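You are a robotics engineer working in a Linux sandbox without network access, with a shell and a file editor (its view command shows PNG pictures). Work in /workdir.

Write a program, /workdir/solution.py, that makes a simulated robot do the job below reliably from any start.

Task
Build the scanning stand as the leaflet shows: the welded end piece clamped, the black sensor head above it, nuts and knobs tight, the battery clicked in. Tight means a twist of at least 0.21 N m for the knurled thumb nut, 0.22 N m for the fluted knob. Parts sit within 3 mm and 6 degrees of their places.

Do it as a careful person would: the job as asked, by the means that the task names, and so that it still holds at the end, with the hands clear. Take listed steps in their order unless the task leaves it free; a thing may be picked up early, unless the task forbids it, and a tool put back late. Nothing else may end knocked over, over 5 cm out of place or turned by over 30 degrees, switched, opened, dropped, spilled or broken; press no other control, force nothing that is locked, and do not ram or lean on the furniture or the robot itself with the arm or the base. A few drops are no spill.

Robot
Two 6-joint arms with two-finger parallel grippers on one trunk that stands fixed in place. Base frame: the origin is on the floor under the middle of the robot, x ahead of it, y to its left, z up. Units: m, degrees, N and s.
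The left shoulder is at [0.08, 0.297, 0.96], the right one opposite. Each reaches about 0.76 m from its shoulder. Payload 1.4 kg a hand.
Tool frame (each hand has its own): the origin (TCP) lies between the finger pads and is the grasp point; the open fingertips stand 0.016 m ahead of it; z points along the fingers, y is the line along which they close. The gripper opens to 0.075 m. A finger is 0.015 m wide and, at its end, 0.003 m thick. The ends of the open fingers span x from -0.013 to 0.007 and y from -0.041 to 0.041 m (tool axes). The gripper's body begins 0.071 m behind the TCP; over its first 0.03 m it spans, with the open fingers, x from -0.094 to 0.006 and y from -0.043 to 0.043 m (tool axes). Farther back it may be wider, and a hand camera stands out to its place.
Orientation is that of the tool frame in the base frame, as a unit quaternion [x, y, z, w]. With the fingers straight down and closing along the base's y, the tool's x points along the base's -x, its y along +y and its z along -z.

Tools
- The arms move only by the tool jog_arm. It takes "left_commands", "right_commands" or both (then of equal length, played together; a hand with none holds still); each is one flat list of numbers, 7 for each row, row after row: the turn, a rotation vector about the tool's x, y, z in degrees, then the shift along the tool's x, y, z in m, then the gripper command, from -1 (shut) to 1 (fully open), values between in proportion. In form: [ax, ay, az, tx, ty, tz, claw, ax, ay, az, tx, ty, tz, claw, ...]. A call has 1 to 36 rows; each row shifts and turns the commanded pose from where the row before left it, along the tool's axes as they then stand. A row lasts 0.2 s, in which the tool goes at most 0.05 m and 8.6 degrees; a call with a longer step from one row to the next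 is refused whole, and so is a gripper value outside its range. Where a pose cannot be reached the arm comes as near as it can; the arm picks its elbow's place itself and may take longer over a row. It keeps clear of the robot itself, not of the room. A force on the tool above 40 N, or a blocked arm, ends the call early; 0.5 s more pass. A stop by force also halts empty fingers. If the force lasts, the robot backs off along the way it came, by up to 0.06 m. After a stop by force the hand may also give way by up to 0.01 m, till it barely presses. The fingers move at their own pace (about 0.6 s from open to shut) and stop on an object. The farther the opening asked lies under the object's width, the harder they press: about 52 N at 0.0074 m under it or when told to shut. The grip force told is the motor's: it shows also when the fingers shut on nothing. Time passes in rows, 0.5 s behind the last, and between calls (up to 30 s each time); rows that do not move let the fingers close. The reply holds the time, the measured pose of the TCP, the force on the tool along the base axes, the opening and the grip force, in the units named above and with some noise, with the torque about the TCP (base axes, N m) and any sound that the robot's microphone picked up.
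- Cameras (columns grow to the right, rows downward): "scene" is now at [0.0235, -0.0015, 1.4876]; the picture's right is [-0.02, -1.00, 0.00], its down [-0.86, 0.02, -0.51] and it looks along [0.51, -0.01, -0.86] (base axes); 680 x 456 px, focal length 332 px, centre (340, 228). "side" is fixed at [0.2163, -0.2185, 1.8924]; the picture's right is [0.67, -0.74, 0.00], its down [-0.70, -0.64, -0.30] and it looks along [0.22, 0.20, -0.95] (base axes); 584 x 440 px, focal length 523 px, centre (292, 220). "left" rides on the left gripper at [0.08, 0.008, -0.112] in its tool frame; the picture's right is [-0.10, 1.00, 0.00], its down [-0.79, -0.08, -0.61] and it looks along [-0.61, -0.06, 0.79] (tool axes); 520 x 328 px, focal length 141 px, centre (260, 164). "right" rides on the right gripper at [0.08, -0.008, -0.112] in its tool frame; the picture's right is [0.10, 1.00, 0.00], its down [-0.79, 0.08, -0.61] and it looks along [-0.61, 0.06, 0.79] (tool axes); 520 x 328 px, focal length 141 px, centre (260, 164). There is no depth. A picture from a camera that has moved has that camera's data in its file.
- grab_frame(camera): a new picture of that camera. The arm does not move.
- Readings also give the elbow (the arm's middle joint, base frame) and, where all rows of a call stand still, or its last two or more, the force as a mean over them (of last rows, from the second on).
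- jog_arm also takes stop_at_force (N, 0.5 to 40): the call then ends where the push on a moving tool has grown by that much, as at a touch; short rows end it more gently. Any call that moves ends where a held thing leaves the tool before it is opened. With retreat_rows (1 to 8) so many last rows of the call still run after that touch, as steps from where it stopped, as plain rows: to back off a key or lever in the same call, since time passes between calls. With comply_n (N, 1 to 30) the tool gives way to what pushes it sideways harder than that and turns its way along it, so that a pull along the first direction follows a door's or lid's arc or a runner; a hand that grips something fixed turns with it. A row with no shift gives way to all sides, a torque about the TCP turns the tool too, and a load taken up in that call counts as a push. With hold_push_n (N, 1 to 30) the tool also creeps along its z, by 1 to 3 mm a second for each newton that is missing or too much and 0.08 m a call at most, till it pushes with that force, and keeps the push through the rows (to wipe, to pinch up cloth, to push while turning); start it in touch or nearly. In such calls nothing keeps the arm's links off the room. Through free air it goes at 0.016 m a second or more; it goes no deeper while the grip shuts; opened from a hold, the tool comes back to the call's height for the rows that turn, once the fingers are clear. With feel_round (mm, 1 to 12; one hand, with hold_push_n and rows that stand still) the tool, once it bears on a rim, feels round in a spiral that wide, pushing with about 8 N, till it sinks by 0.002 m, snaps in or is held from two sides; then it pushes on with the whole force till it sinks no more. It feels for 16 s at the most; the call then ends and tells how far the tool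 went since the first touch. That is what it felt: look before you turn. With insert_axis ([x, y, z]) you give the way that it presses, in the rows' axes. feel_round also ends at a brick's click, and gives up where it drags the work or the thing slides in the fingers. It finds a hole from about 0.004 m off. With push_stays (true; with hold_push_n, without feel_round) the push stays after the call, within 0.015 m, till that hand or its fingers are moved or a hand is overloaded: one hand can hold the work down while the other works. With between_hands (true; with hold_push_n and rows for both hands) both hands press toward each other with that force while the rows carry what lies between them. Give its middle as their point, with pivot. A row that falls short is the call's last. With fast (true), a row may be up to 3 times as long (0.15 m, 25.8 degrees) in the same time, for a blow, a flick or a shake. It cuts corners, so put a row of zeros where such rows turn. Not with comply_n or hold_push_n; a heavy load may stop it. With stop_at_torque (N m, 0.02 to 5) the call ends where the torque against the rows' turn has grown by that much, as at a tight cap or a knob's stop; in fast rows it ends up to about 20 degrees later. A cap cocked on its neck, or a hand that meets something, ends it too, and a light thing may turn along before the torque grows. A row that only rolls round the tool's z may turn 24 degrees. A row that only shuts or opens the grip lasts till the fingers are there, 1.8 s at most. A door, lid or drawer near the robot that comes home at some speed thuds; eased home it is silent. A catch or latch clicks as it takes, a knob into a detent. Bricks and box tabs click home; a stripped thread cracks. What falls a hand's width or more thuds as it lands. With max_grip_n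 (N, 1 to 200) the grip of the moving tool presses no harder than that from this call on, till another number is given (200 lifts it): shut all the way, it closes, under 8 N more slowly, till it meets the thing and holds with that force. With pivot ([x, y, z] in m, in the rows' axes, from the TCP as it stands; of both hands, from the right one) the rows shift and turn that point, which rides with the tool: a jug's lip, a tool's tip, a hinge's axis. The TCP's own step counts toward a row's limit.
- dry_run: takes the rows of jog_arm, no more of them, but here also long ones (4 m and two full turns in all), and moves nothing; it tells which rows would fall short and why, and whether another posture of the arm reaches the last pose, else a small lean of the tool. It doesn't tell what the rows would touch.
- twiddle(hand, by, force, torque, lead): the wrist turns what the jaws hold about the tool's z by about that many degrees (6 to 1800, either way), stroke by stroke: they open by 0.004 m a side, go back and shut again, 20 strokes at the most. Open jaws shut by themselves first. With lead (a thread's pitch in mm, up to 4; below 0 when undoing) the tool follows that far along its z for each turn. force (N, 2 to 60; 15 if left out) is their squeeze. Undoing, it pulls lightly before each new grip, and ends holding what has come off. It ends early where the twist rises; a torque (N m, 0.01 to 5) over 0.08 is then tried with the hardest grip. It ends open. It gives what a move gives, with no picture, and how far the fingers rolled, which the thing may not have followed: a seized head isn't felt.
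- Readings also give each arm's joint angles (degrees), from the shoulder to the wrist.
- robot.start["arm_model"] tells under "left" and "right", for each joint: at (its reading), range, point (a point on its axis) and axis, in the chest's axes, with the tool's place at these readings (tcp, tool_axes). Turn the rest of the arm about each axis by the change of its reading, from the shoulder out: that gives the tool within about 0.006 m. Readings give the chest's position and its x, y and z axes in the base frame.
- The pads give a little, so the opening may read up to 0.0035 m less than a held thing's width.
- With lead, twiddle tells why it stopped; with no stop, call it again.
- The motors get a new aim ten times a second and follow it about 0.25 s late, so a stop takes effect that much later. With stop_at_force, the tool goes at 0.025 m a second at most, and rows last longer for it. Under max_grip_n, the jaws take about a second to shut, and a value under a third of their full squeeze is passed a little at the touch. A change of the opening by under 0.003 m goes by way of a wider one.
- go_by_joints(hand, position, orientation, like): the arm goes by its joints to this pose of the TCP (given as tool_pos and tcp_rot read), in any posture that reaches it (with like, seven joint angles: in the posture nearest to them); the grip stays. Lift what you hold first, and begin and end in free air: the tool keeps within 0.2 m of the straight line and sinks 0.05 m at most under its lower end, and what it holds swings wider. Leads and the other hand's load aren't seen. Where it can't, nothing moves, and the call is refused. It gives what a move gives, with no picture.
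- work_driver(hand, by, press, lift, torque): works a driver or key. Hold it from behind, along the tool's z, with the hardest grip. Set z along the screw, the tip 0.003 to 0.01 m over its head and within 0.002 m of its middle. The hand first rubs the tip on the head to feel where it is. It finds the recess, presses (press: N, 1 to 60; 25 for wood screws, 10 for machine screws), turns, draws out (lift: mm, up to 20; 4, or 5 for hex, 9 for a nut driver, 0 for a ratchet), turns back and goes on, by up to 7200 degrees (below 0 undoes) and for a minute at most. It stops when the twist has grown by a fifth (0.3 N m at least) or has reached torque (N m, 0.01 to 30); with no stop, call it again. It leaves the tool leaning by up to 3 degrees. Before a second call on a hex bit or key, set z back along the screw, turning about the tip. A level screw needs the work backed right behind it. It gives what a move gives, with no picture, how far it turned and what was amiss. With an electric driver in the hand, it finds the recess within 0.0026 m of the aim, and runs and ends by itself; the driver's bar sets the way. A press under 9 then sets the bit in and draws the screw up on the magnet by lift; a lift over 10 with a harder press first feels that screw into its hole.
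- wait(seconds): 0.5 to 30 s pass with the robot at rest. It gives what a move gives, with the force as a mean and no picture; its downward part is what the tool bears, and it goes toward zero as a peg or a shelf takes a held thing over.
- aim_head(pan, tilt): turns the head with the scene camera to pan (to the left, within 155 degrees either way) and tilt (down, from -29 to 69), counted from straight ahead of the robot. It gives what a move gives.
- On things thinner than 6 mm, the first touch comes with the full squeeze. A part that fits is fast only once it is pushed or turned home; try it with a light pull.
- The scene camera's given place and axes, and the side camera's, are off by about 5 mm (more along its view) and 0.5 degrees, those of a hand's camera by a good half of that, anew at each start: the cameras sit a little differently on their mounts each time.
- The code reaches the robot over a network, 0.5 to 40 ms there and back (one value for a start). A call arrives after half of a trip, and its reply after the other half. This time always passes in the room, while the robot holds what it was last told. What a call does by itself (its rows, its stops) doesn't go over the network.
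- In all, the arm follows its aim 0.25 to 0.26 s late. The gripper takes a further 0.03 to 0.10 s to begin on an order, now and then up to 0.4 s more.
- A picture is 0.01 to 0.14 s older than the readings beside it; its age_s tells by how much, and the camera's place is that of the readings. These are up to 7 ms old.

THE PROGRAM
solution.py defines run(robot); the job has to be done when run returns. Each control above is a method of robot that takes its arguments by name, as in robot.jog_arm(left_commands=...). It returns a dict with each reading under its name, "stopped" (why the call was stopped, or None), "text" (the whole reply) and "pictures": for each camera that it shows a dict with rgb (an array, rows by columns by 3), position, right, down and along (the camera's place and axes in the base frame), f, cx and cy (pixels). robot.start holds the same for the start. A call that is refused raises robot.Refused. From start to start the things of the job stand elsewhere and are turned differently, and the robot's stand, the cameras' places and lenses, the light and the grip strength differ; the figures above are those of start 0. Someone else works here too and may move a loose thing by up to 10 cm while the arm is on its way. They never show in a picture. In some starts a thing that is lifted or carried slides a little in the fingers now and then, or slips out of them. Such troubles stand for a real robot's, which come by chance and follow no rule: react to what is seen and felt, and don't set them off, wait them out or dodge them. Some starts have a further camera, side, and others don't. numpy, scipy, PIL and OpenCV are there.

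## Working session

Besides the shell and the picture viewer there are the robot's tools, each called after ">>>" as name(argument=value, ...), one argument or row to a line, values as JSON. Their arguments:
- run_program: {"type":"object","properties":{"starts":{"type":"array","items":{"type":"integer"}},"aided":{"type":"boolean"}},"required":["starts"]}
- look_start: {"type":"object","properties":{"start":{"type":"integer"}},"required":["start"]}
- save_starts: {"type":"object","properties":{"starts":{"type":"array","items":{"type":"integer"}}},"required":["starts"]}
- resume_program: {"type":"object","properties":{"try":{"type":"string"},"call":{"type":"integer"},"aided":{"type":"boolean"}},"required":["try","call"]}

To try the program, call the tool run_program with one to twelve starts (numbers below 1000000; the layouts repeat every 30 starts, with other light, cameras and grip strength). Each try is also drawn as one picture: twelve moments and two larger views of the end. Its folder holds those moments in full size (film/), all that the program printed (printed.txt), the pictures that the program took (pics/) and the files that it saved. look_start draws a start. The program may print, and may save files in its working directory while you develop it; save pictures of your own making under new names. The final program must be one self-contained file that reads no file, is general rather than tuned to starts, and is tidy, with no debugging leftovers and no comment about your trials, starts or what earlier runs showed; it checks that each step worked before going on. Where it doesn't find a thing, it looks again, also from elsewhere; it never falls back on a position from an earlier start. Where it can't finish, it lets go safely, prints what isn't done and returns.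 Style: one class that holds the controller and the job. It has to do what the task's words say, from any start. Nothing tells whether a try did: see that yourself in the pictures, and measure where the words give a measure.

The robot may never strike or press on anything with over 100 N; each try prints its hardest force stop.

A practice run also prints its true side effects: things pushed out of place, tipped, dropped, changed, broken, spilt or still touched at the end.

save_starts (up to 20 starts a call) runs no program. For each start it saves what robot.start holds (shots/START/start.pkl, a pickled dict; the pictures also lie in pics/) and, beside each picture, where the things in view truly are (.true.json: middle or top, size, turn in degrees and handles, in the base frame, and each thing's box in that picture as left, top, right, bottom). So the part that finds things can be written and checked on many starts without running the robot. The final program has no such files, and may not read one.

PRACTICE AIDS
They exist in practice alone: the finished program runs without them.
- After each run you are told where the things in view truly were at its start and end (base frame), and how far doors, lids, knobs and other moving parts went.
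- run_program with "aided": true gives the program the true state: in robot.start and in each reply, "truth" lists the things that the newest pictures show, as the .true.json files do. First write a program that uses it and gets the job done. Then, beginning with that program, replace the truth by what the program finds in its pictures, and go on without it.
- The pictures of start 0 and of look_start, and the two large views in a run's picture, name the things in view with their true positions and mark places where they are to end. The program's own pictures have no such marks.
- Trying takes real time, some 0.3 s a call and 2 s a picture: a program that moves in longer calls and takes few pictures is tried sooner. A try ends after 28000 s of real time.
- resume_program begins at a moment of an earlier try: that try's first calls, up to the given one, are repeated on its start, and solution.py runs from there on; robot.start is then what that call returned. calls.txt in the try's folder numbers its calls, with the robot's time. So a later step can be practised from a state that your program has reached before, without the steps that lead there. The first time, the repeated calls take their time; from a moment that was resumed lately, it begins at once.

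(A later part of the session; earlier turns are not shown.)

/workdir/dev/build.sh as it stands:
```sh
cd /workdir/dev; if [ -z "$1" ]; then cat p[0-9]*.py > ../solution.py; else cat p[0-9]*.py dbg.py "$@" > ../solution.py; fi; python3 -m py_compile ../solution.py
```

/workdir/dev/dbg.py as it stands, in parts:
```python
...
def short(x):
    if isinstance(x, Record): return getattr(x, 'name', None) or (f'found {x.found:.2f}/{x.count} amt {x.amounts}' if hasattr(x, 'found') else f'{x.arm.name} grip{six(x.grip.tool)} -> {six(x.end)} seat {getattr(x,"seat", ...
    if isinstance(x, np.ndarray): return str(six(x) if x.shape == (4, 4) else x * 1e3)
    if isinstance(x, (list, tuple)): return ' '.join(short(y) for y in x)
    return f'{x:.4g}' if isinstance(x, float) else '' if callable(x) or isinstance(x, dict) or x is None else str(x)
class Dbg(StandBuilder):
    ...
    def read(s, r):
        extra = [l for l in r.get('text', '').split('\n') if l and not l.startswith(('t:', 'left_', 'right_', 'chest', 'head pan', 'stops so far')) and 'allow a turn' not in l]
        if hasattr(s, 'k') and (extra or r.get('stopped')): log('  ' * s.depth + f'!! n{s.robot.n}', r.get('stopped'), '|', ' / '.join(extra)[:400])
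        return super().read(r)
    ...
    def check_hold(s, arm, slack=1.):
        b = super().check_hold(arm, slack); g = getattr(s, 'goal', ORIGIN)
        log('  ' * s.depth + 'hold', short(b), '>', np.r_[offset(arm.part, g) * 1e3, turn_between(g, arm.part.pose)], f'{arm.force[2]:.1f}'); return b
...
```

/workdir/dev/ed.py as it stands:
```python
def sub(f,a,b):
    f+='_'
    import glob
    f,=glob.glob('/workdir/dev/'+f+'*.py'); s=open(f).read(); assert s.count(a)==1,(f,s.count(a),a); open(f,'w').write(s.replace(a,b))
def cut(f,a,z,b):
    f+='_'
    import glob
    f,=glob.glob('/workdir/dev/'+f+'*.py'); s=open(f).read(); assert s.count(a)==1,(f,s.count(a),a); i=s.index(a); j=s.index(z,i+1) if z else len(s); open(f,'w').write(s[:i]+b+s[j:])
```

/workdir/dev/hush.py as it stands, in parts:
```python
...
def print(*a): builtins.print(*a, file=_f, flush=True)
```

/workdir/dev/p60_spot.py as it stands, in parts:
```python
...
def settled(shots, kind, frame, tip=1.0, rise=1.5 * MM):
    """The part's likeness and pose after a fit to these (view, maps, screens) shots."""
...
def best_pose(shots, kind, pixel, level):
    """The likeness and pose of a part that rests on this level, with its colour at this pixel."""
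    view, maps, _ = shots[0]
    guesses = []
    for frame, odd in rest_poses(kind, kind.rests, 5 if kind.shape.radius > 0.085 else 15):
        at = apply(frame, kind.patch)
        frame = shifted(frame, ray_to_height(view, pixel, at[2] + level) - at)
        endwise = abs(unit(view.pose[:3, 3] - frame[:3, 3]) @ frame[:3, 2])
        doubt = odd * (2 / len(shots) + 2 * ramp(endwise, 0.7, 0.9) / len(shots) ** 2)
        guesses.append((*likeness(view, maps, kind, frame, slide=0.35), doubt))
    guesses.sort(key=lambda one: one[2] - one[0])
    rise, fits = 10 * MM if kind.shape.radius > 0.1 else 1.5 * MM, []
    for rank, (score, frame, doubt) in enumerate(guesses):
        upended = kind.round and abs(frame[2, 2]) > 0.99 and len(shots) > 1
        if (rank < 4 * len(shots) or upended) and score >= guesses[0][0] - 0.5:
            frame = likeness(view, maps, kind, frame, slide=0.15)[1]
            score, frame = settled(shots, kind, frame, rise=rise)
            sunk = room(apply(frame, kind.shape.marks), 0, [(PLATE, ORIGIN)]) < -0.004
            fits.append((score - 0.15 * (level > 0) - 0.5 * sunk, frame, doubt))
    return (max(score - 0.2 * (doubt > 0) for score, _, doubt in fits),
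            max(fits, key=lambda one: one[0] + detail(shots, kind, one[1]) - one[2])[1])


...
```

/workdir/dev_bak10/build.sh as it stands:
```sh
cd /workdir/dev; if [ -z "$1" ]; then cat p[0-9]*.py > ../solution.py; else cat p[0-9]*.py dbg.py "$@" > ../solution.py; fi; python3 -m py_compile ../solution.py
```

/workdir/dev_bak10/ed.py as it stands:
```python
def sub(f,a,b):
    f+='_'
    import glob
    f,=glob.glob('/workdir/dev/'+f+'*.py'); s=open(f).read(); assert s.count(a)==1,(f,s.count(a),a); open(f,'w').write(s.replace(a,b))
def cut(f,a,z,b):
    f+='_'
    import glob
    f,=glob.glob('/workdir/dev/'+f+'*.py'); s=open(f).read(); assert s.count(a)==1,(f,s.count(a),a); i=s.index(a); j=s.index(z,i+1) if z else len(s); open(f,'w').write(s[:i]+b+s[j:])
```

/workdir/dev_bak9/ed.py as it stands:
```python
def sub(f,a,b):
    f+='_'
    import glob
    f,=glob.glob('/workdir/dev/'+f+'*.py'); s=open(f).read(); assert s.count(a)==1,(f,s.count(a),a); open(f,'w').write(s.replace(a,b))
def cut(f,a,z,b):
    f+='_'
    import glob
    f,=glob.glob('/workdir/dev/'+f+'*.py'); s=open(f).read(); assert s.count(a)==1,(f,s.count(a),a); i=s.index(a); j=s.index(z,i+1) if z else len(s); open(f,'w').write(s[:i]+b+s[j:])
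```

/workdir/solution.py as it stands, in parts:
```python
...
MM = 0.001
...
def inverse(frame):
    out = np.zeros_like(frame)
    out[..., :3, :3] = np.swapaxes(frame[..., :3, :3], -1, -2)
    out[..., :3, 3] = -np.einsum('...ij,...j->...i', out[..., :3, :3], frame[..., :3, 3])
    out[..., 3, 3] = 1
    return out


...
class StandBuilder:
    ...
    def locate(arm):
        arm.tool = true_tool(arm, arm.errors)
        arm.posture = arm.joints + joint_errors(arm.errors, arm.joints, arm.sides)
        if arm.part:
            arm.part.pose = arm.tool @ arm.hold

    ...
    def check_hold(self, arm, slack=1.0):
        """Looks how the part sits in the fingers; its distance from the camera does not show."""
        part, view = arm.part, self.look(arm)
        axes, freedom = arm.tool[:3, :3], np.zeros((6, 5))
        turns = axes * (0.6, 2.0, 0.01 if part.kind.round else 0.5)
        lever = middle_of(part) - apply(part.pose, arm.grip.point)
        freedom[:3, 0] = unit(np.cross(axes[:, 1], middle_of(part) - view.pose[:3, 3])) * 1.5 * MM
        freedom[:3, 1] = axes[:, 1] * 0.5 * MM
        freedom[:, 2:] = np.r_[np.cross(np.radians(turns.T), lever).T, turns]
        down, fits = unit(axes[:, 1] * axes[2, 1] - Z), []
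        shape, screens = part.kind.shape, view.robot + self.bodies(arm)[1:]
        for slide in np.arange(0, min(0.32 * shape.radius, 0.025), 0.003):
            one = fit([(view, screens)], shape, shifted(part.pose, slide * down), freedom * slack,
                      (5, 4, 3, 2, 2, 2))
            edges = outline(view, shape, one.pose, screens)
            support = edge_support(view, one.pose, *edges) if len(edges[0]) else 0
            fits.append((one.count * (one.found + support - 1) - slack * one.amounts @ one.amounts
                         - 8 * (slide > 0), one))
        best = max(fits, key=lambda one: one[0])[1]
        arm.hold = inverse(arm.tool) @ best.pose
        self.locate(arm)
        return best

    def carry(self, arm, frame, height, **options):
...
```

```bash
cd /workdir/dev; export PYTHONPATH=.:$PYTHONPATH OMP_NUM_THREADS=1; cat > /tmp/e.py <<'EOF'
from ed import *
sub('p60',"score, frame = settled(shots, kind, frame, rise=rise)","score, frame = settled(shots, kind, frame, rise=4 * MM if upended else rise)")
EOF
python3 /tmp/e.py; python3 an81.py 049_start214 199,201,207,213,215 nut | grep '^\['; ls -d ../runs/04[1-7]* | tr '\n' ' '; time timeout 570 python3 an73.py 'nut|knob|button' 047 | cut -c1-150
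```

```text
[-57.4 301.1  16.5   6.6 179.8   2.0]
[-57.5 301.9  16.7 179.0  -1.6  -0.1]
[ -59.6 -133.9   37.8   -2.3  178.6   -1.8]
[ -53.1 -154.1   38.0  -10.4 -178.5    0.1]
[ -53.4 -154.2   16.9   -0.2    0.4  -10.3]
../runs/041_start101 ../runs/041_start105 ../runs/041_start80 ../runs/041_start81 ../runs/041_start82 ../runs/041_start85 ../runs/041_start87 ../runs/041_start89 ../runs/041_start90 ../runs/041_start94 ../runs/041_start96 ../runs/041_start97 ../runs/042_start120 ../runs/042_start121 ../runs/042_start122 ../runs/042_start123 ../runs/042_start124 ../runs/042_start125 ../runs/042_start126 ../runs/042_start127 ../runs/042_start128 ../runs/042_start129 ../runs/042_start130 ../runs/042_start131 ../runs/043_start131 ../runs/044_start131 ../runs/045_start105 ../runs/046_start105 ../runs/047_start132 ../runs/047_start133 ../runs/047_start134 ../runs/047_start135 ../runs/047_start136 ../runs/047_start137 ../runs/047_start138 ../runs/047_start139 ../runs/047_start140 ../runs/047_start141 ../runs/047_start142 ../runs/047_start143 205 2.8634146341463413
d knob 047132 444 [ -18.8  135.2 -195.5] [('fluted knob', [18, -135, 195])] was lost 3.5
d knob 047132 473 [ 0.0  0.0  0.0] [('fluted knob', [-19, 67, 33])] was lost 2.3
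button 047135 15 [-175.6  -71.2    1.2] [] ['[ 0.1 -0.2 -0.2]'] 4.9
d knob 047135 224 [-63.1  39.0  -0.2] [] [] 2.6
d knob 047138 243 [-90.5  17.8   0.6] [] [] 2.0
button 047139 18 [-13.1   4.7   0.4] [] ['[13.1 -4.9  0.5]'] 5.5
button 047139 36 [  49.7 -172.6    5.2] [] ['[-162.6  300.6    4.8]'] 4.2
button 047139 49 [ 127.2 -134.2   -8.7] [] was lost 2.7
button 047139 53 [-10.7   4.7  -1.0] [] ['[11.4 -4.6  2.0]'] 2.3
button 047139 55 [-103.1 -215.1  -16.1] [] was lost 3.1
button 047139 59 [-103.9 -214.6  -13.8] [] was lost 3.6
button 047139 81 [-144.7   21.4    3.4] [] ['[ 0.1 -0.8  0.6]'] 2.3
button 047139 133 [-0.0  0.0  0.0] [('rest button', [-35, 215, 10])] ['[ 0.3 -0.1 -0.1]'] 4.7
button 047140 20 [ 0.0  0.0  0.0] [('locating pin', [-209, 0, 16])] was lost 5.0
button 047140 28 [ 0.0  0.0  0.0] [('locating pin', [-209, -6, 20])] was lost 3.6
d knob 047140 288 [-191.0  -58.7    0.1] [] [] 1.7
d knob 047141 246 [ 0.0 -0.0 -0.0] [('fluted knob', [-159, 116, 17])] [] 3.8
button 047142 45 [-99.2 -74.2   0.6] [] ['[ 0.6 -0.5  0.0]'] 3.5
d knob 047142 224 [-138.8   -2.1   -0.1] [] [] 2.4
button 047143 20 [-139.4 -105.2    9.6] [] ['[404.4 376.2   4.4]'] 2.0
mb nut 047143 176 [-89.2 -29.3  -0.1] [] ['[ 0.1 -1.2 -0.2]'] 1.0
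real	5m8.414s
user	9m32.794s
sys	0m11.729s
```

```bash
cd /workdir/dev; grep -n -A4 "def check_hold" dbg.py | cut -c1-220; export PYTHONPATH=.:$PYTHONPATH; sh build.sh; awk 'length>100' ../solution.py; diff ../clean_042.py ../solution.py | grep '^>' | grep '#\|"""'; python3 -m pyflakes ../solution.py 2>&1 | head; grep -n "print(" ../solution.py; sed -n 1,40p ../solution.py
```

```text
57:    def check_hold(s, arm, slack=1.):
58-        b = super().check_hold(arm, slack); g = getattr(s, 'goal', ORIGIN)
59-        log('  ' * s.depth + 'hold', short(b), '>', np.r_[offset(arm.part, g) * 1e3, turn_between(g, arm.part.pose)], f'{arm.force[2]:.1f}'); return b
60-    def sitting(s, views, part):
61-        r = super().sitting(views, part)
> # What has the colour of a part on the bridge, the plate and the racks without being one.
>     """Which pixels of the plate's plain top are paler than it is round about."""
>     """Tells like poses apart, by the edges and the bare stem that they explain.
>     """
>     """Whether much of a shape at this pose would be inside these bodies."""
>     """Whether the fingertips barely pass the middle of a round part, and may flick it away."""
>         """Takes a part up, and once more as far as it has slid in the fingers."""
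>         """Sets the held part down at the handiest of these places, or of all free ones."""
>         """Places beside the plate where the part can wait for its turn."""
>         """Moves the tool through these poses while a point of it bears down with this force."""
>         """The best way to set a post's foot down just beyond a part, and the stroke from there."""
>         """Draws a part that no finger reaches nearer with a post, and stands the post aside."""
python3.13: No module named pyflakes
2480:                print(f'Mishap: {mishap}.')
2537:            print(f'Not done: {name} {number + 1} is not fitted.')
"""Builds the scanning stand with two arms, guided by the head and hand cameras.

Poses are 4 x 4 matrices in metres, shapes are written in millimetres, angles in degrees.
"""
from contextlib import suppress
from functools import cache
from itertools import islice, product
from types import SimpleNamespace as Record

import cv2
import numpy as np
from scipy.sparse.csgraph import dijkstra
from scipy.spatial import ConvexHull
from scipy.spatial.transform import Rotation

MM = 0.001
X, Y, Z = np.eye(3)
ORIGIN = np.eye(4)
SIDES = (1, -1)


# ------------------------------------------------------------------ poses

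def unit(v):
    return v / np.maximum(np.linalg.norm(v, axis=-1, keepdims=True), 1e-12)


def pose(shift=(0, 0, 0), turn=(0, 0, 0)):
    """The pose, or stack of poses, with this shift and this rotation vector."""
    shift, turn = np.broadcast_arrays(np.asarray(shift, float), np.asarray(turn, float))
    out = np.zeros(shift.shape[:-1] + (4, 4))
    turned = Rotation.from_rotvec(np.radians(turn.reshape(-1, 3)))
    out[..., :3, :3] = turned.as_matrix().reshape(shift.shape + (3,))
    out[..., :3, 3] = shift
    out[..., 3, 3] = 1
    return out


def spin(axis, degrees):
    """The turn, or stack of turns, about this unit axis."""
```

```bash
cd /workdir/dev; export PYTHONPATH=.:$PYTHONPATH; cat > /tmp/e.py <<'EOF'
from ed import *
sub('p83','''        best = max(fits, key=lambda one: one[0])[1]
        arm.hold = inverse(arm.tool) @ best.pose
        self.locate(arm)
        return best
''','''        arm.hold = inverse(arm.tool) @ max(fits, key=lambda one: one[0])[1].pose
        self.locate(arm)
''')
s=open('dbg.py').read()
s=s.replace("b = super().check_hold(arm, slack); g","h = arm.hold; super().check_hold(arm, slack); g").replace("'hold', short(b), '>'","'hold found', (arm.hold - h)[:3, 3] * 1e3, '>'").replace(""":.1f}'); return b""",""":.1f}')""")
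open('dbg.py','w').write(s)
EOF
python3 /tmp/e.py; sh build.sh; python3 - <<'EOF'
import ast,re,collections
src=open('/workdir/solution.py').read(); t=ast.parse(src)
c=collections.Counter(re.findall(r'[A-Za-z_]\w*',src))
names=[n.name for n in ast.walk(t) if isinstance(n,(ast.FunctionDef,ast.ClassDef))]+[n.id for n in ast.walk(t) if isinstance(n,ast.Name) and isinstance(n.ctx,ast.Store)]+[a.asname or a.name for n in ast.walk(t) if isinstance(n,(ast.Import,ast.ImportFrom)) for a in n.names]
print('unused',[n for n in set(names) if c[n]<2]); print('classes',[n.name for n in ast.walk(t) if isinstance(n,ast.ClassDef)])
import builtins
g={}; exec(src,g)
for f in ast.walk(t):
    if isinstance(f,ast.FunctionDef):
        loc={n.id for n in ast.walk(f) if isinstance(n,ast.Name) and isinstance(n.ctx,ast.Store)}|{a.arg for n in ast.walk(f) if isinstance(n,ast.arguments) for a in n.args+n.kwonlyargs+[x for x in (n.vararg,n.kwarg) if x]}|{n.name for n in ast.walk(f) if isinstance(n,ast.FunctionDef)}
        u={n.id for n in ast.walk(f) if isinstance(n,ast.Name) and n.id not in loc and n.id not in g and not hasattr(builtins,n.id)}
        if u: print(f.name,u)
EOF
cp ../solution.py ../clean_050.py; rm -rf ../dev_bak11; mkdir ../dev_bak11; cp p*.py dbg.py ../dev_bak11
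```

```text
unused ['__init__']
classes ['StandBuilder']
current {'frame', 'amounts', 'freedom', 'middle'}
over {'maps', 'corner', 'shifts'}
persist {'mishap'}
spare {'gap', 'load', 'at_ends', 'bodies', 'arm', 'nodes', 'lengths', 'places'}
on_hand {'arm'}
add {'self', 'views'}
clear {'part'}
```

>>> run_program(
  starts=[144,145,146,147,148,149,150,151,152,153,154,155],
)

```text
start 144: the program ran to its end; ended at 2555 s after 1415 calls; force stops 0; side effects: none; picture: runs/050_start144/film.png
truly, at the start (base frame, m): rest button middle [0.525, 0.501, 0.754], turned -119.0 degrees; rest button middle [0.762, 0.227, 0.754], turned 98.0 degrees; rest button middle [0.519, 0.292, 0.754], turned -66.0 degrees; locating pin middle [0.665, 0.392, 0.761], turned 15.0 degrees; locating pin middle [0.66, 0.264, 0.761], turned 142.0 degrees; reference target middle [0.483, 0.205, 0.75], turned -140.0 degrees; reference target middle [0.39, 0.451, 0.768], turned 11.0 degrees; welded end piece middle [0.45, -0.493, 0.761], turned 86.0 degrees; strap clamp middle [0.463, 0.248, 0.746], turned -122.0 degrees; strap clamp middle [0.532, 0.199, 0.746], turned 59.0 degrees; square post middle [0.595, 0.35, 0.83], turned -90.0 degrees; square post middle [0.595, 0.286, 0.83], turned -90.0 degrees; sensor bridge middle [0.326, 0.0, 0.762], turned -90.0 degrees; black sensor head middle [0.427, -0.231, 0.78], turned 152.0 degrees; knurled thumb nut middle [0.284, 0.457, 0.748], turned -68.0 degrees; knurled thumb nut middle [0.604, 0.404, 0.748], turned 48.0 degrees
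truly, at the end (base frame, m): rest button middle [0.455, 0.0, 0.762], turned 49.0 degrees; rest button middle [0.509, 0.05, 0.762], turned 25.0 degrees; rest button middle [0.509, -0.05, 0.762], turned -113.0 degrees; locating pin middle [0.455, 0.05, 0.768], turned -2.0 degrees; locating pin middle [0.455, -0.05, 0.768], turned 143.0 degrees; reference target middle [0.544, -0.1, 0.776], turned 138.0 degrees; reference target middle [0.42, 0.1, 0.776], turned -14.0 degrees; welded end piece middle [0.482, 0.0, 0.797], turned -90.0 degrees; strap clamp middle [0.482, 0.081, 0.775], turned 90.0 degrees; strap clamp middle [0.481, -0.081, 0.775], turned -90.0 degrees; square post middle [0.482, -0.148, 0.848], turned 178.0 degrees; square post middle [0.482, 0.148, 0.848], turned -91.0 degrees; sensor bridge middle [0.482, 0.0, 0.922], turned -90.0 degrees; black sensor head middle [0.482, -0.001, 0.94], turned -89.0 degrees; knurled thumb nut middle [0.482, 0.084, 0.797], turned 93.0 degrees; knurled thumb nut middle [0.482, -0.084, 0.797], turned 61.0 degrees
Mishap: the rest button is not where it was.

start 145: the program ran to its end; ended at 2968 s after 1848 calls; force stops 0; side effects: none; picture: runs/050_start145/film.png
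truly, at the start (base frame, m): rest button middle [0.477, 0.34, 0.754], turned -97.0 degrees; rest button middle [0.678, 0.139, 0.754], turned 153.0 degrees; rest button middle [0.386, 0.365, 0.754], turned 29.0 degrees; locating pin middle [0.306, 0.322, 0.761], turned -25.0 degrees; locating pin middle [0.518, 0.163, 0.761], turned 23.0 degrees; reference target middle [0.468, 0.168, 0.768], turned 2.0 degrees; reference target middle [0.422, 0.287, 0.768], turned -90.0 degrees; welded end piece middle [0.372, -0.507, 0.761], turned 111.0 degrees; strap clamp middle [0.304, 0.234, 0.746], turned 85.0 degrees; strap clamp middle [0.517, 0.275, 0.754], turned -90.0 degrees; square post middle [0.595, 0.25, 0.83], turned -90.0 degrees; square post middle [0.595, 0.186, 0.83], turned -90.0 degrees; sensor bridge middle [0.326, -0.1, 0.762], turned -90.0 degrees; black sensor head middle [0.449, -0.348, 0.78], turned -140.0 degrees; knurled thumb nut middle [0.258, -0.121, 0.748], turned -123.0 degrees; knurled thumb nut middle [0.552, 0.341, 0.748], turned 66.0 degrees
truly, at the end (base frame, m): rest button middle [0.509, -0.05, 0.762], turned -62.0 degrees; rest button middle [0.509, -0.15, 0.762], turned 121.0 degrees; rest button middle [0.455, -0.1, 0.762], turned -122.0 degrees; locating pin middle [0.455, -0.05, 0.768], turned -168.0 degrees; locating pin middle [0.455, -0.15, 0.768], turned -33.0 degrees; reference target middle [0.544, -0.2, 0.776], turned -58.0 degrees; reference target middle [0.42, 0.0, 0.776], turned 127.0 degrees; welded end piece middle [0.482, -0.1, 0.797], turned -90.0 degrees; strap clamp middle [0.481, -0.181, 0.775], turned -90.0 degrees; strap clamp middle [0.482, -0.019, 0.775], turned 88.0 degrees; square post middle [0.482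, 0.048, 0.848], turned -91.0 degrees; square post middle [0.482, -0.248, 0.848], turned -91.0 degrees; sensor bridge middle [0.482, -0.1, 0.922], turned 90.0 degrees; black sensor head middle [0.482, -0.1, 0.94], turned -89.0 degrees; knurled thumb nut middle [0.482, -0.184, 0.797], turned -127.0 degrees; knurled thumb nut middle [0.482, -0.016, 0.797], turned -53.0 degrees
Mishap: the strap clamp slipped out of the fingers.
Mishap: the knurled thumb nut slipped out of the fingers.
Mishap: the right arm does not reach so far.
Mishap: the battery does not go into its seat.

start 146: the program ran to its end; ended at 2815 s after 1748 calls; force stops 0; side effects: none; picture: runs/050_start146/film.png
truly, at the start (base frame, m): rest button middle [0.721, 0.294, 0.754], turned -79.0 degrees; rest button middle [0.57, 0.107, 0.754], turned -165.0 degrees; rest button middle [0.519, 0.118, 0.754], turned 114.0 degrees; locating pin middle [0.43, 0.281, 0.761], turned -103.0 degrees; locating pin middle [0.54, 0.206, 0.761], turned -38.0 degrees; reference target middle [0.57, 0.309, 0.768], turned -16.0 degrees; reference target middle [0.741, 0.218, 0.768], turned 51.0 degrees; welded end piece middle [0.407, -0.472, 0.761], turned -8.0 degrees; strap clamp middle [0.463, 0.275, 0.754], turned -90.0 degrees; strap clamp middle [0.517, 0.275, 0.754], turned -90.0 degrees; square post middle [0.595, 0.25, 0.83], turned -90.0 degrees; square post middle [0.595, 0.186, 0.83], turned -90.0 degrees; sensor bridge middle [0.284, -0.043, 0.758], turned -90.0 degrees; black sensor head middle [0.81, -0.379, 0.78], turned 135.0 degrees; knurled thumb nut middle [0.487, 0.373, 0.748], turned 160.0 degrees; knurled thumb nut middle [0.558, 0.372, 0.748], turned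 -64.0 degrees
truly, at the end (base frame, m): rest button middle [0.455, -0.1, 0.762], turned -55.0 degrees; rest button middle [0.509, -0.15, 0.762], turned 175.0 degrees; rest button middle [0.509, -0.05, 0.762], turned 19.0 degrees; locating pin middle [0.455, -0.05, 0.768], turned -149.0 degrees; locating pin middle [0.455, -0.15, 0.768], turned -66.0 degrees; reference target middle [0.42, 0.0, 0.776], turned 49.0 degrees; reference target middle [0.544, -0.2, 0.776], turned -151.0 degrees; welded end piece middle [0.482, -0.1, 0.797], turned -90.0 degrees; strap clamp middle [0.483, -0.019, 0.775], turned 93.0 degrees; strap clamp middle [0.482, -0.181, 0.775], turned -90.0 degrees; square post middle [0.482, 0.048, 0.848], turned -92.0 degrees; square post middle [0.482, -0.248, 0.848], turned -91.0 degrees; sensor bridge middle [0.482, -0.1, 0.922], turned 90.0 degrees; black sensor head middle [0.482, -0.1, 0.94], turned -89.0 degrees; knurled thumb nut middle [0.482, -0.016, 0.797], turned -141.0 degrees; knurled thumb nut middle [0.482, -0.184, 0.797], turned -90.0 degrees
Mishap: the knurled thumb nut has been moved.
Mishap: the knurled thumb nut slipped out of the fingers.

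start 147: the program ran to its end; ended at 2716 s after 1648 calls; force stops 0; side effects: none; picture: runs/050_start147/film.png
truly, at the start (base frame, m): rest button middle [0.278, 0.286, 0.754], turned 157.0 degrees; rest button middle [0.417, 0.125, 0.754], turned 110.0 degrees; rest button middle [0.473, 0.154, 0.754], turned 45.0 degrees; locating pin middle [0.533, 0.169, 0.761], turned 30.0 degrees; locating pin middle [0.517, 0.401, 0.761], turned -160.0 degrees; reference target middle [0.692, 0.243, 0.768], turned 52.0 degrees; reference target middle [0.625, 0.012, 0.768], turned 120.0 degrees; welded end piece middle [0.362, -0.37, 0.761], turned 108.0 degrees; strap clamp middle [0.334, 0.395, 0.746], turned -68.0 degrees; strap clamp middle [0.591, 0.109, 0.746], turned -94.0 degrees; square post middle [0.595, 0.25, 0.83], turned -90.0 degrees; square post middle [0.595, 0.186, 0.83], turned -90.0 degrees; sensor bridge middle [0.326, -0.1, 0.762], turned -90.0 degrees; black sensor head middle [0.509, -0.361, 0.78], turned 34.0 degrees; knurled thumb nut middle [0.45, 0.385, 0.748], turned 70.0 degrees; knurled thumb nut middle [0.759, 0.153, 0.748], turned 4.0 degrees
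truly, at the end (base frame, m): rest button middle [0.455, -0.1, 0.762], turned -156.0 degrees; rest button middle [0.509, -0.15, 0.762], turned 64.0 degrees; rest button middle [0.509, -0.05, 0.762], turned 109.0 degrees; locating pin middle [0.455, -0.15, 0.768], turned -37.0 degrees; locating pin middle [0.455, -0.05, 0.768], turned 54.0 degrees; reference target middle [0.42, 0.0, 0.776], turned 7.0 degrees; reference target middle [0.544, -0.2, 0.776], turned 44.0 degrees; welded end piece middle [0.483, -0.1, 0.797], turned -90.0 degrees; strap clamp middle [0.481, -0.019, 0.775], turned 90.0 degrees; strap clamp middle [0.482, -0.181, 0.775], turned -89.0 degrees; square post middle [0.482, -0.248, 0.848], turned -91.0 degrees; square post middle [0.482, 0.048, 0.848], turned -91.0 degrees; sensor bridge middle [0.482, -0.099, 0.922], turned 90.0 degrees; black sensor head middle [0.482, -0.099, 0.94], turned 89.0 degrees; knurled thumb nut middle [0.482, -0.016, 0.797], turned -6.0 degrees; knurled thumb nut middle [0.482, -0.184, 0.797], turned 48.0 degrees

start 148: the program ran to its end; ended at 2265 s after 1378 calls; force stops 0; side effects: none; picture: runs/050_start148/film.png
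truly, at the start (base frame, m): rest button middle [0.475, 0.233, 0.754], turned -54.0 degrees; rest button middle [0.587, 0.419, 0.754], turned 77.0 degrees; rest button middle [0.57, 0.212, 0.754], turned -57.0 degrees; locating pin middle [0.28, 0.293, 0.761], turned -24.0 degrees; locating pin middle [0.3, 0.513, 0.761], turned -46.0 degrees; reference target middle [0.641, 0.206, 0.768], turned 71.0 degrees; reference target middle [0.349, 0.485, 0.768], turned 86.0 degrees; welded end piece middle [0.702, -0.312, 0.761], turned 72.0 degrees; strap clamp middle [0.42, 0.339, 0.755], turned -55.0 degrees; strap clamp middle [0.529, 0.329, 0.746], turned 72.0 degrees; square post middle [0.595, 0.35, 0.83], turned -90.0 degrees; square post middle [0.595, 0.286, 0.83], turned -90.0 degrees; sensor bridge middle [0.326, 0.0, 0.762], turned -90.0 degrees; black sensor head middle [0.45, -0.369, 0.78], turned 151.0 degrees; knurled thumb nut middle [0.426, 0.215, 0.748], turned -8.0 degrees; knurled thumb nut middle [0.639, 0.132, 0.748], turned -25.0 degrees
truly, at the end (base frame, m): rest button middle [0.509, 0.05, 0.762], turned 93.0 degrees; rest button middle [0.455, 0.0, 0.762], turned -171.0 degrees; rest button middle [0.509, -0.05, 0.762], turned -76.0 degrees; locating pin middle [0.455, 0.05, 0.768], turned 151.0 degrees; reference target middle [0.544, -0.1, 0.776], turned 42.0 degrees; reference target middle [0.42, 0.1, 0.776], turned -149.0 degrees; welded end piece middle [0.482, 0.0, 0.797], turned -90.0 degrees; strap clamp middle [0.482, 0.081, 0.775], turned 90.0 degrees; strap clamp middle [0.481, -0.081, 0.775], turned -90.0 degrees; square post middle [0.482, 0.148, 0.848], turned -91.0 degrees; square post middle [0.482, -0.148, 0.848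], turned 179.0 degrees; sensor bridge middle [0.482, 0.0, 0.922], turned -90.0 degrees; black sensor head middle [0.482, 0.0, 0.94], turned -91.0 degrees; knurled thumb nut middle [0.482, 0.084, 0.797], turned -173.0 degrees; knurled thumb nut middle [0.482, -0.084, 0.797], turned -86.0 degrees; fluted knob middle [0.482, -0.148, 0.933], turned 91.0 degrees
Mishap: the square post slipped out of the fingers.

start 149: the program ran to its end; ended at 2204 s after 1326 calls; force stops 0; side effects: none; picture: runs/050_start149/film.png
truly, at the start (base frame, m): rest button middle [0.457, 0.481, 0.754], turned -101.0 degrees; rest button middle [0.308, 0.402, 0.754], turned -104.0 degrees; rest button middle [0.568, 0.224, 0.754], turned -37.0 degrees; locating pin middle [0.368, 0.428, 0.761], turned 86.0 degrees; locating pin middle [0.264, 0.273, 0.761], turned -48.0 degrees; reference target middle [0.333, 0.484, 0.768], turned -135.0 degrees; reference target middle [0.719, 0.419, 0.768], turned 74.0 degrees; welded end piece middle [0.337, -0.289, 0.761], turned 90.0 degrees; strap clamp middle [0.463, 0.375, 0.754], turned -90.0 degrees; strap clamp middle [0.517, 0.375, 0.754], turned -90.0 degrees; square post middle [0.595, 0.35, 0.83], turned -90.0 degrees; square post middle [0.595, 0.286, 0.83], turned -90.0 degrees; sensor bridge middle [0.326, 0.0, 0.762], turned -90.0 degrees; black sensor head middle [0.703, -0.308, 0.78], turned -147.0 degrees; knurled thumb nut middle [0.469, 0.232, 0.748], turned -158.0 degrees; knurled thumb nut middle [0.638, 0.081, 0.748], turned 9.0 degrees
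truly, at the end (base frame, m): rest button middle [0.455, 0.0, 0.762], turned -88.0 degrees; rest button middle [0.509, 0.05, 0.762], turned -88.0 degrees; rest button middle [0.509, -0.05, 0.762], turned -142.0 degrees; locating pin middle [0.455, 0.05, 0.768], turned 47.0 degrees; locating pin middle [0.455, -0.05, 0.768], turned 180.0 degrees; reference target middle [0.42, 0.1, 0.776], turned -141.0 degrees; reference target middle [0.544, -0.1, 0.776], turned 56.0 degrees; welded end piece middle [0.482, 0.0, 0.797], turned -90.0 degrees; strap clamp middle [0.481, -0.081, 0.775], turned -90.0 degrees; strap clamp middle [0.482, 0.081, 0.775], turned 90.0 degrees; square post middle [0.482, 0.148, 0.848], turned -92.0 degrees; square post middle [0.482, -0.148, 0.848], turned 178.0 degrees; sensor bridge middle [0.482, -0.001, 0.922], turned -90.0 degrees; black sensor head middle [0.481, -0.001, 0.94], turned -91.0 degrees; knurled thumb nut middle [0.482, 0.084, 0.797], turned -90.0 degrees; knurled thumb nut middle [0.482, -0.084, 0.797], turned -72.0 degrees

start 150: the program ran to its end; ended at 2660 s after 1566 calls; force stops 0; side effects: none; picture: runs/050_start150/film.png
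truly, at the start (base frame, m): rest button middle [0.553, 0.239, 0.754], turned 57.0 degrees; rest button middle [0.263, -0.014, 0.754], turned -134.0 degrees; rest button middle [0.499, 0.181, 0.754], turned -120.0 degrees; locating pin middle [0.342, 0.188, 0.761], turned -50.0 degrees; locating pin middle [0.634, 0.236, 0.761], turned -163.0 degrees; reference target middle [0.515, 0.303, 0.768], turned 177.0 degrees; reference target middle [0.308, 0.289, 0.768], turned -28.0 degrees; welded end piece middle [0.46, -0.42, 0.761], turned 52.0 degrees; strap clamp middle [0.463, 0.375, 0.754], turned -90.0 degrees; strap clamp middle [0.779, 0.312, 0.746], turned 55.0 degrees; square post middle [0.595, 0.35, 0.83], turned -90.0 degrees; square post middle [0.595, 0.286, 0.83], turned -90.0 degrees; sensor bridge middle [0.326, 0.0, 0.762], turned -90.0 degrees; black sensor head middle [0.333, -0.239, 0.78], turned 9.0 degrees; knurled thumb nut middle [0.321, 0.444, 0.748], turned 137.0 degrees; knurled thumb nut middle [0.701, 0.436, 0.748], turned -40.0 degrees
truly, at the end (base frame, m): rest button middle [0.509, 0.05, 0.762], turned 6.0 degrees; rest button middle [0.509, -0.05, 0.762], turned -93.0 degrees; locating pin middle [0.455, -0.05, 0.768], turned 11.0 degrees; locating pin middle [0.455, 0.05, 0.768], turned -169.0 degrees; reference target middle [0.544, -0.1, 0.776], turned 135.0 degrees; reference target middle [0.42, 0.1, 0.776], turned -32.0 degrees; welded end piece middle [0.482, 0.0, 0.797], turned -90.0 degrees; strap clamp middle [0.481, -0.081, 0.775], turned -90.0 degrees; strap clamp middle [0.482, 0.081, 0.775], turned 91.0 degrees; square post middle [0.482, 0.148, 0.849], turned -91.0 degrees; square post middle [0.482, -0.148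, 0.849], turned 179.0 degrees; sensor bridge middle [0.482, 0.0, 0.922], turned -90.0 degrees; black sensor head middle [0.483, 0.0, 0.94], turned -91.0 degrees; knurled thumb nut middle [0.482, -0.084, 0.797], turned -1.0 degrees; knurled thumb nut middle [0.482, 0.084, 0.797], turned -144.0 degrees; fluted knob middle [0.483, -0.148, 0.933], turned -173.0 degrees
Mishap: the sensor bridge does not sit in its place.

start 151: the program ran to its end; ended at 2285 s after 1375 calls; force stops 0; side effects: none; picture: runs/050_start151/film.png
truly, at the start (base frame, m): rest button middle [0.265, 0.123, 0.754], turned -148.0 degrees; rest button middle [0.358, 0.453, 0.754], turned 86.0 degrees; rest button middle [0.462, 0.491, 0.754], turned -93.0 degrees; locating pin middle [0.399, 0.476, 0.761], turned 137.0 degrees; locating pin middle [0.324, 0.186, 0.761], turned 11.0 degrees; reference target middle [0.518, 0.325, 0.768], turned -163.0 degrees; reference target middle [0.52, 0.227, 0.768], turned 118.0 degrees; welded end piece middle [0.366, -0.266, 0.761], turned 62.0 degrees; strap clamp middle [0.277, 0.414, 0.746], turned 101.0 degrees; strap clamp middle [0.492, 0.395, 0.754], turned 77.0 degrees; square post middle [0.595, 0.35, 0.83], turned -90.0 degrees; square post middle [0.595, 0.286, 0.83], turned -90.0 degrees; sensor bridge middle [0.326, 0.0, 0.762], turned -90.0 degrees; black sensor head middle [0.505, -0.295, 0.78], turned 130.0 degrees; knurled thumb nut middle [0.284, 0.212, 0.748], turned 173.0 degrees; knurled thumb nut middle [0.428, 0.412, 0.748], turned -81.0 degrees
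truly, at the end (base frame, m): rest button middle [0.509, -0.05, 0.762], turned 26.0 degrees; rest button middle [0.509, 0.05, 0.762], turned 95.0 degrees; rest button middle [0.455, 0.0, 0.762], turned 96.0 degrees; locating pin middle [0.455, 0.05, 0.768], turned -32.0 degrees; locating pin middle [0.455, -0.05, 0.768], turned -102.0 degrees; reference target middle [0.42, 0.1, 0.776], turned 171.0 degrees; reference target middle [0.544, -0.1, 0.776], turned 91.0 degrees; welded end piece middle [0.482, 0.0, 0.797], turned -90.0 degrees; strap clamp middle [0.482, 0.08, 0.775], turned 90.0 degrees; strap clamp middle [0.482, -0.081, 0.775], turned -90.0 degrees; square post middle [0.482, 0.148, 0.848], turned -91.0 degrees; square post middle [0.482, -0.148, 0.848], turned 179.0 degrees; sensor bridge middle [0.482, -0.001, 0.922], turned -90.0 degrees; black sensor head middle [0.482, -0.001, 0.94], turned -90.0 degrees; knurled thumb nut middle [0.482, -0.084, 0.797], turned 125.0 degrees; knurled thumb nut middle [0.482, 0.084, 0.797], turned -138.0 degrees

start 152: the program ran to its end; ended at 2665 s after 1566 calls; force stops 0; side effects: none; picture: runs/050_start152/film.png
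truly, at the start (base frame, m): rest button middle [0.557, 0.266, 0.754], turned 165.0 degrees; rest button middle [0.54, 0.325, 0.754], turned -145.0 degrees; rest button middle [0.435, 0.497, 0.754], turned -26.0 degrees; locating pin middle [0.517, 0.279, 0.761], turned -84.0 degrees; locating pin middle [0.409, 0.536, 0.761], turned -94.0 degrees; reference target middle [0.448, 0.235, 0.768], turned -110.0 degrees; reference target middle [0.63, 0.235, 0.768], turned 139.0 degrees; welded end piece middle [0.4, -0.193, 0.761], turned 22.0 degrees; strap clamp middle [0.369, 0.526, 0.746], turned -104.0 degrees; strap clamp middle [0.527, 0.464, 0.754], turned 93.0 degrees; square post middle [0.595, 0.4, 0.83], turned -90.0 degrees; square post middle [0.595, 0.336, 0.83], turned -90.0 degrees; sensor bridge middle [0.32, 0.102, 0.762], turned 104.0 degrees; black sensor head middle [0.595, -0.035, 0.78], turned -141.0 degrees; knurled thumb nut middle [0.402, 0.582, 0.748], turned -2.0 degrees; knurled thumb nut middle [0.706, 0.383, 0.748], turned -160.0 degrees
truly, at the end (base frame, m): rest button middle [0.509, 0.0, 0.762], turned -110.0 degrees; rest button middle [0.455, 0.05, 0.762], turned 177.0 degrees; locating pin middle [0.455, 0.1, 0.768], turned -124.0 degrees; reference target middle [0.42, 0.15, 0.776], turned 24.0 degrees; reference target middle [0.544, -0.05, 0.776], turned 153.0 degrees; welded end piece middle [0.482, 0.05, 0.797], turned -90.0 degrees; strap clamp middle [0.481, 0.131, 0.775], turned 90.0 degrees; strap clamp middle [0.482, -0.03, 0.775], turned -90.0 degrees; square post middle [0.482, -0.098, 0.848], turned -91.0 degrees; square post middle [0.482, 0.198, 0.848], turned -91.0 degrees; sensor bridge middle [0.482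, 0.05, 0.922], turned -90.0 degrees; black sensor head middle [0.482, 0.05, 0.94], turned -91.0 degrees; knurled thumb nut middle [0.482, 0.134, 0.797], turned -84.0 degrees; knurled thumb nut middle [0.482, -0.034, 0.797], turned 129.0 degrees; fluted knob middle [0.482, 0.198, 0.933], turned 137.0 degrees; fluted knob middle [0.482, -0.098, 0.933], turned 34.0 degrees
Mishap: the rest button has been moved.

start 153: the program ran to its end; ended at 3259 s after 1767 calls; force stops 0; side effects: none; picture: runs/050_start153/film.png
truly, at the start (base frame, m): rest button middle [0.628, 0.139, 0.754], turned 79.0 degrees; rest button middle [0.281, 0.209, 0.754], turned -120.0 degrees; rest button middle [0.384, 0.468, 0.754], turned 6.0 degrees; locating pin middle [0.283, 0.357, 0.761], turned 149.0 degrees; locating pin middle [0.496, 0.183, 0.761], turned 146.0 degrees; reference target middle [0.522, 0.276, 0.768], turned 139.0 degrees; reference target middle [0.602, 0.21, 0.768], turned 78.0 degrees; welded end piece middle [0.36, -0.252, 0.761], turned 16.0 degrees; strap clamp middle [0.463, 0.375, 0.754], turned -90.0 degrees; strap clamp middle [0.517, 0.375, 0.754], turned -90.0 degrees; square post middle [0.595, 0.35, 0.83], turned -90.0 degrees; square post middle [0.595, 0.286, 0.83], turned -90.0 degrees; sensor bridge middle [0.326, 0.0, 0.762], turned -90.0 degrees; black sensor head middle [0.724, -0.298, 0.78], turned 104.0 degrees; knurled thumb nut middle [0.505, 0.481, 0.748], turned -153.0 degrees; knurled thumb nut middle [0.568, 0.461, 0.748], turned -45.0 degrees
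truly, at the end (base frame, m): rest button middle [0.509, -0.05, 0.762], turned -136.0 degrees; rest button middle [0.509, 0.05, 0.762], turned -67.0 degrees; rest button middle [0.455, 0.0, 0.762], turned 39.0 degrees; locating pin middle [0.455, 0.05, 0.768], turned -36.0 degrees; locating pin middle [0.455, -0.05, 0.768], turned -152.0 degrees; reference target middle [0.42, 0.1, 0.776], turned -112.0 degrees; reference target middle [0.544, -0.1, 0.776], turned 36.0 degrees; welded end piece middle [0.483, 0.0, 0.797], turned -90.0 degrees; strap clamp middle [0.481, -0.081, 0.775], turned -90.0 degrees; strap clamp middle [0.482, 0.081, 0.775], turned 90.0 degrees; square post middle [0.482, 0.148, 0.848], turned -92.0 degrees; square post middle [0.482, -0.148, 0.848], turned 179.0 degrees; sensor bridge middle [0.481, -0.001, 0.922], turned -90.0 degrees; black sensor head middle [0.481, -0.001, 0.94], turned 90.0 degrees; knurled thumb nut middle [0.482, 0.084, 0.797], turned 125.0 degrees; knurled thumb nut middle [0.482, -0.084, 0.797], turned -124.0 degrees
Mishap: the rest button is not where it was.
Mishap: the rest button has been moved.
Mishap: the fluted knob does not sit in its place.
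Mishap: the fluted knob is not where it was.

start 154: the program ran to its end; ended at 2976 s after 1662 calls; force stops 0; side effects: none; picture: runs/050_start154/film.png
truly, at the start (base frame, m): rest button middle [0.373, 0.277, 0.754], turned -63.0 degrees; rest button middle [0.269, 0.492, 0.754], turned 139.0 degrees; rest button middle [0.272, 0.115, 0.754], turned 56.0 degrees; locating pin middle [0.28, 0.232, 0.761], turned -67.0 degrees; locating pin middle [0.512, 0.561, 0.761], turned 64.0 degrees; reference target middle [0.332, 0.215, 0.768], turned -69.0 degrees; reference target middle [0.517, 0.515, 0.768], turned 101.0 degrees; welded end piece middle [0.382, -0.203, 0.761], turned 2.0 degrees; strap clamp middle [0.463, 0.475, 0.754], turned -90.0 degrees; strap clamp middle [0.673, 0.46, 0.746], turned -100.0 degrees; square post middle [0.595, 0.45, 0.83], turned -90.0 degrees; square post middle [0.595, 0.386, 0.83], turned -90.0 degrees; sensor bridge middle [0.61, 0.087, 0.748], turned 87.0 degrees; black sensor head middle [0.526, -0.181, 0.78], turned 85.0 degrees; knurled thumb nut middle [0.456, 0.338, 0.748], turned 76.0 degrees; knurled thumb nut middle [0.495, 0.406, 0.748], turned 104.0 degrees
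truly, at the end (base frame, m): rest button middle [0.509, 0.15, 0.762], turned 15.0 degrees; rest button middle [0.455, 0.1, 0.762], turned -4.0 degrees; rest button middle [0.509, 0.05, 0.762], turned 169.0 degrees; locating pin middle [0.455, 0.05, 0.768], turned -129.0 degrees; locating pin middle [0.455, 0.15, 0.768], turned -138.0 degrees; reference target middle [0.544, 0.0, 0.776], turned -50.0 degrees; reference target middle [0.42, 0.2, 0.776], turned -179.0 degrees; welded end piece middle [0.483, 0.1, 0.797], turned -90.0 degrees; strap clamp middle [0.482, 0.019, 0.775], turned -88.0 degrees; strap clamp middle [0.482, 0.181, 0.775], turned 90.0 degrees; square post middle [0.482, 0.248, 0.848], turned -91.0 degrees; square post middle [0.482, -0.048, 0.848], turned -91.0 degrees; sensor bridge middle [0.482, 0.099, 0.922], turned 90.0 degrees; black sensor head middle [0.482, 0.099, 0.94], turned 90.0 degrees; knurled thumb nut middle [0.482, 0.016, 0.797], turned 31.0 degrees; knurled thumb nut middle [0.482, 0.184, 0.797], turned 58.0 degrees
Mishap: the fluted knob does not sit in its place.
Mishap: the black sensor head slipped out of the fingers.
Mishap: the black sensor head slipped out of the fingers.
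Mishap: the black sensor head is not where it was.

start 155: the program ran to its end; ended at 2524 s after 1519 calls; force stops 0; side effects: none; picture: runs/050_start155/film.png
truly, at the start (base frame, m): rest button middle [0.458, 0.471, 0.754], turned -81.0 degrees; rest button middle [0.476, 0.26, 0.754], turned -81.0 degrees; rest button middle [0.612, 0.118, 0.754], turned 138.0 degrees; locating pin middle [0.27, 0.289, 0.761], turned 39.0 degrees; locating pin middle [0.488, 0.307, 0.761], turned 98.0 degrees; reference target middle [0.499, 0.217, 0.768], turned -77.0 degrees; reference target middle [0.286, 0.237, 0.768], turned 16.0 degrees; welded end piece middle [0.708, -0.361, 0.761], turned -68.0 degrees; strap clamp middle [0.463, 0.375, 0.754], turned -90.0 degrees; strap clamp middle [0.683, 0.309, 0.746], turned 122.0 degrees; square post middle [0.595, 0.35, 0.83], turned -90.0 degrees; square post middle [0.595, 0.286, 0.83], turned -90.0 degrees; sensor bridge middle [0.318, -0.016, 0.762], turned 93.0 degrees; black sensor head middle [0.375, -0.245, 0.78], turned -155.0 degrees; knurled thumb nut middle [0.398, 0.479, 0.748], turned 91.0 degrees; knurled thumb nut middle [0.624, -0.002, 0.748], turned -144.0 degrees
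truly, at the end (base frame, m): rest button middle [0.455, 0.0, 0.762], turned 52.0 degrees; rest button middle [0.509, 0.05, 0.762], turned -75.0 degrees; rest button middle [0.509, -0.05, 0.762], turned 130.0 degrees; locating pin middle [0.455, 0.05, 0.768], turned -158.0 degrees; locating pin middle [0.455, -0.05, 0.768], turned -34.0 degrees; reference target middle [0.544, -0.1, 0.776], turned -91.0 degrees; reference target middle [0.42, 0.1, 0.776], turned 17.0 degrees; welded end piece middle [0.482, 0.0, 0.797], turned -90.0 degrees; strap clamp middle [0.482, 0.081, 0.775], turned 90.0 degrees; strap clamp middle [0.481, -0.081, 0.775], turned -90.0 degrees; square post middle [0.482, -0.148, 0.848], turned -90.0 degrees; square post middle [0.482, 0.148, 0.848], turned -91.0 degrees; sensor bridge middle [0.482, 0.0, 0.922], turned 90.0 degrees; black sensor head middle [0.482, 0.0, 0.94], turned -91.0 degrees; knurled thumb nut middle [0.482, 0.084, 0.797], turned 15.0 degrees; knurled thumb nut middle [0.482, -0.084, 0.797], turned 13.0 degrees
```

```bash
cd /workdir; cat dev/ends.py; rm -f v/*; python3 dev/ends.py 050; ls runs/050_start150 runs/050_start150/film; ls runs/050_start150/pics | tail -5; tail -5 runs/050_start150/calls.txt | cut -c1-300
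```

```text
from PIL import Image, ImageDraw
import glob,sys
runs=sorted(glob.glob(f'/workdir/runs/{sys.argv[1]}_start*'))
W,H=420,330
im=Image.new('RGB',(W*4,H*3))
for i,r in enumerate(runs):
    f=sorted(glob.glob(r+'/film/*'))[-1]
    a=Image.open(f).convert('RGB').crop((215,100,425,265)).resize((W,H),Image.LANCZOS)
    ImageDraw.Draw(a).text((3,3),r.split('/')[-1],fill=(255,255,0))
    im.paste(a,(i%4*W,i//4*H))
im.save('/workdir/v/a.png')
runs/050_start150:
calls.txt
film
film.png
pics
printed.txt
solution.py

runs/050_start150/film:
00_0s.png
01_74s.png
02_126s.png
03_253s.png
04_512s.png
05_724s.png
06_901s.png
07_1247s.png
08_1655s.png
09_2115s.png
10_2344s.png
11_2660s.png
989_left.png
994_left.json
994_left.png
997_scene.json
997_scene.png
1562 2651.9 s jog_arm
1563 2653.1 s jog_arm
1564 2654.4 s jog_arm
1565 2655.2 s go_by_joints
1566 2659.8 s jog_arm
```

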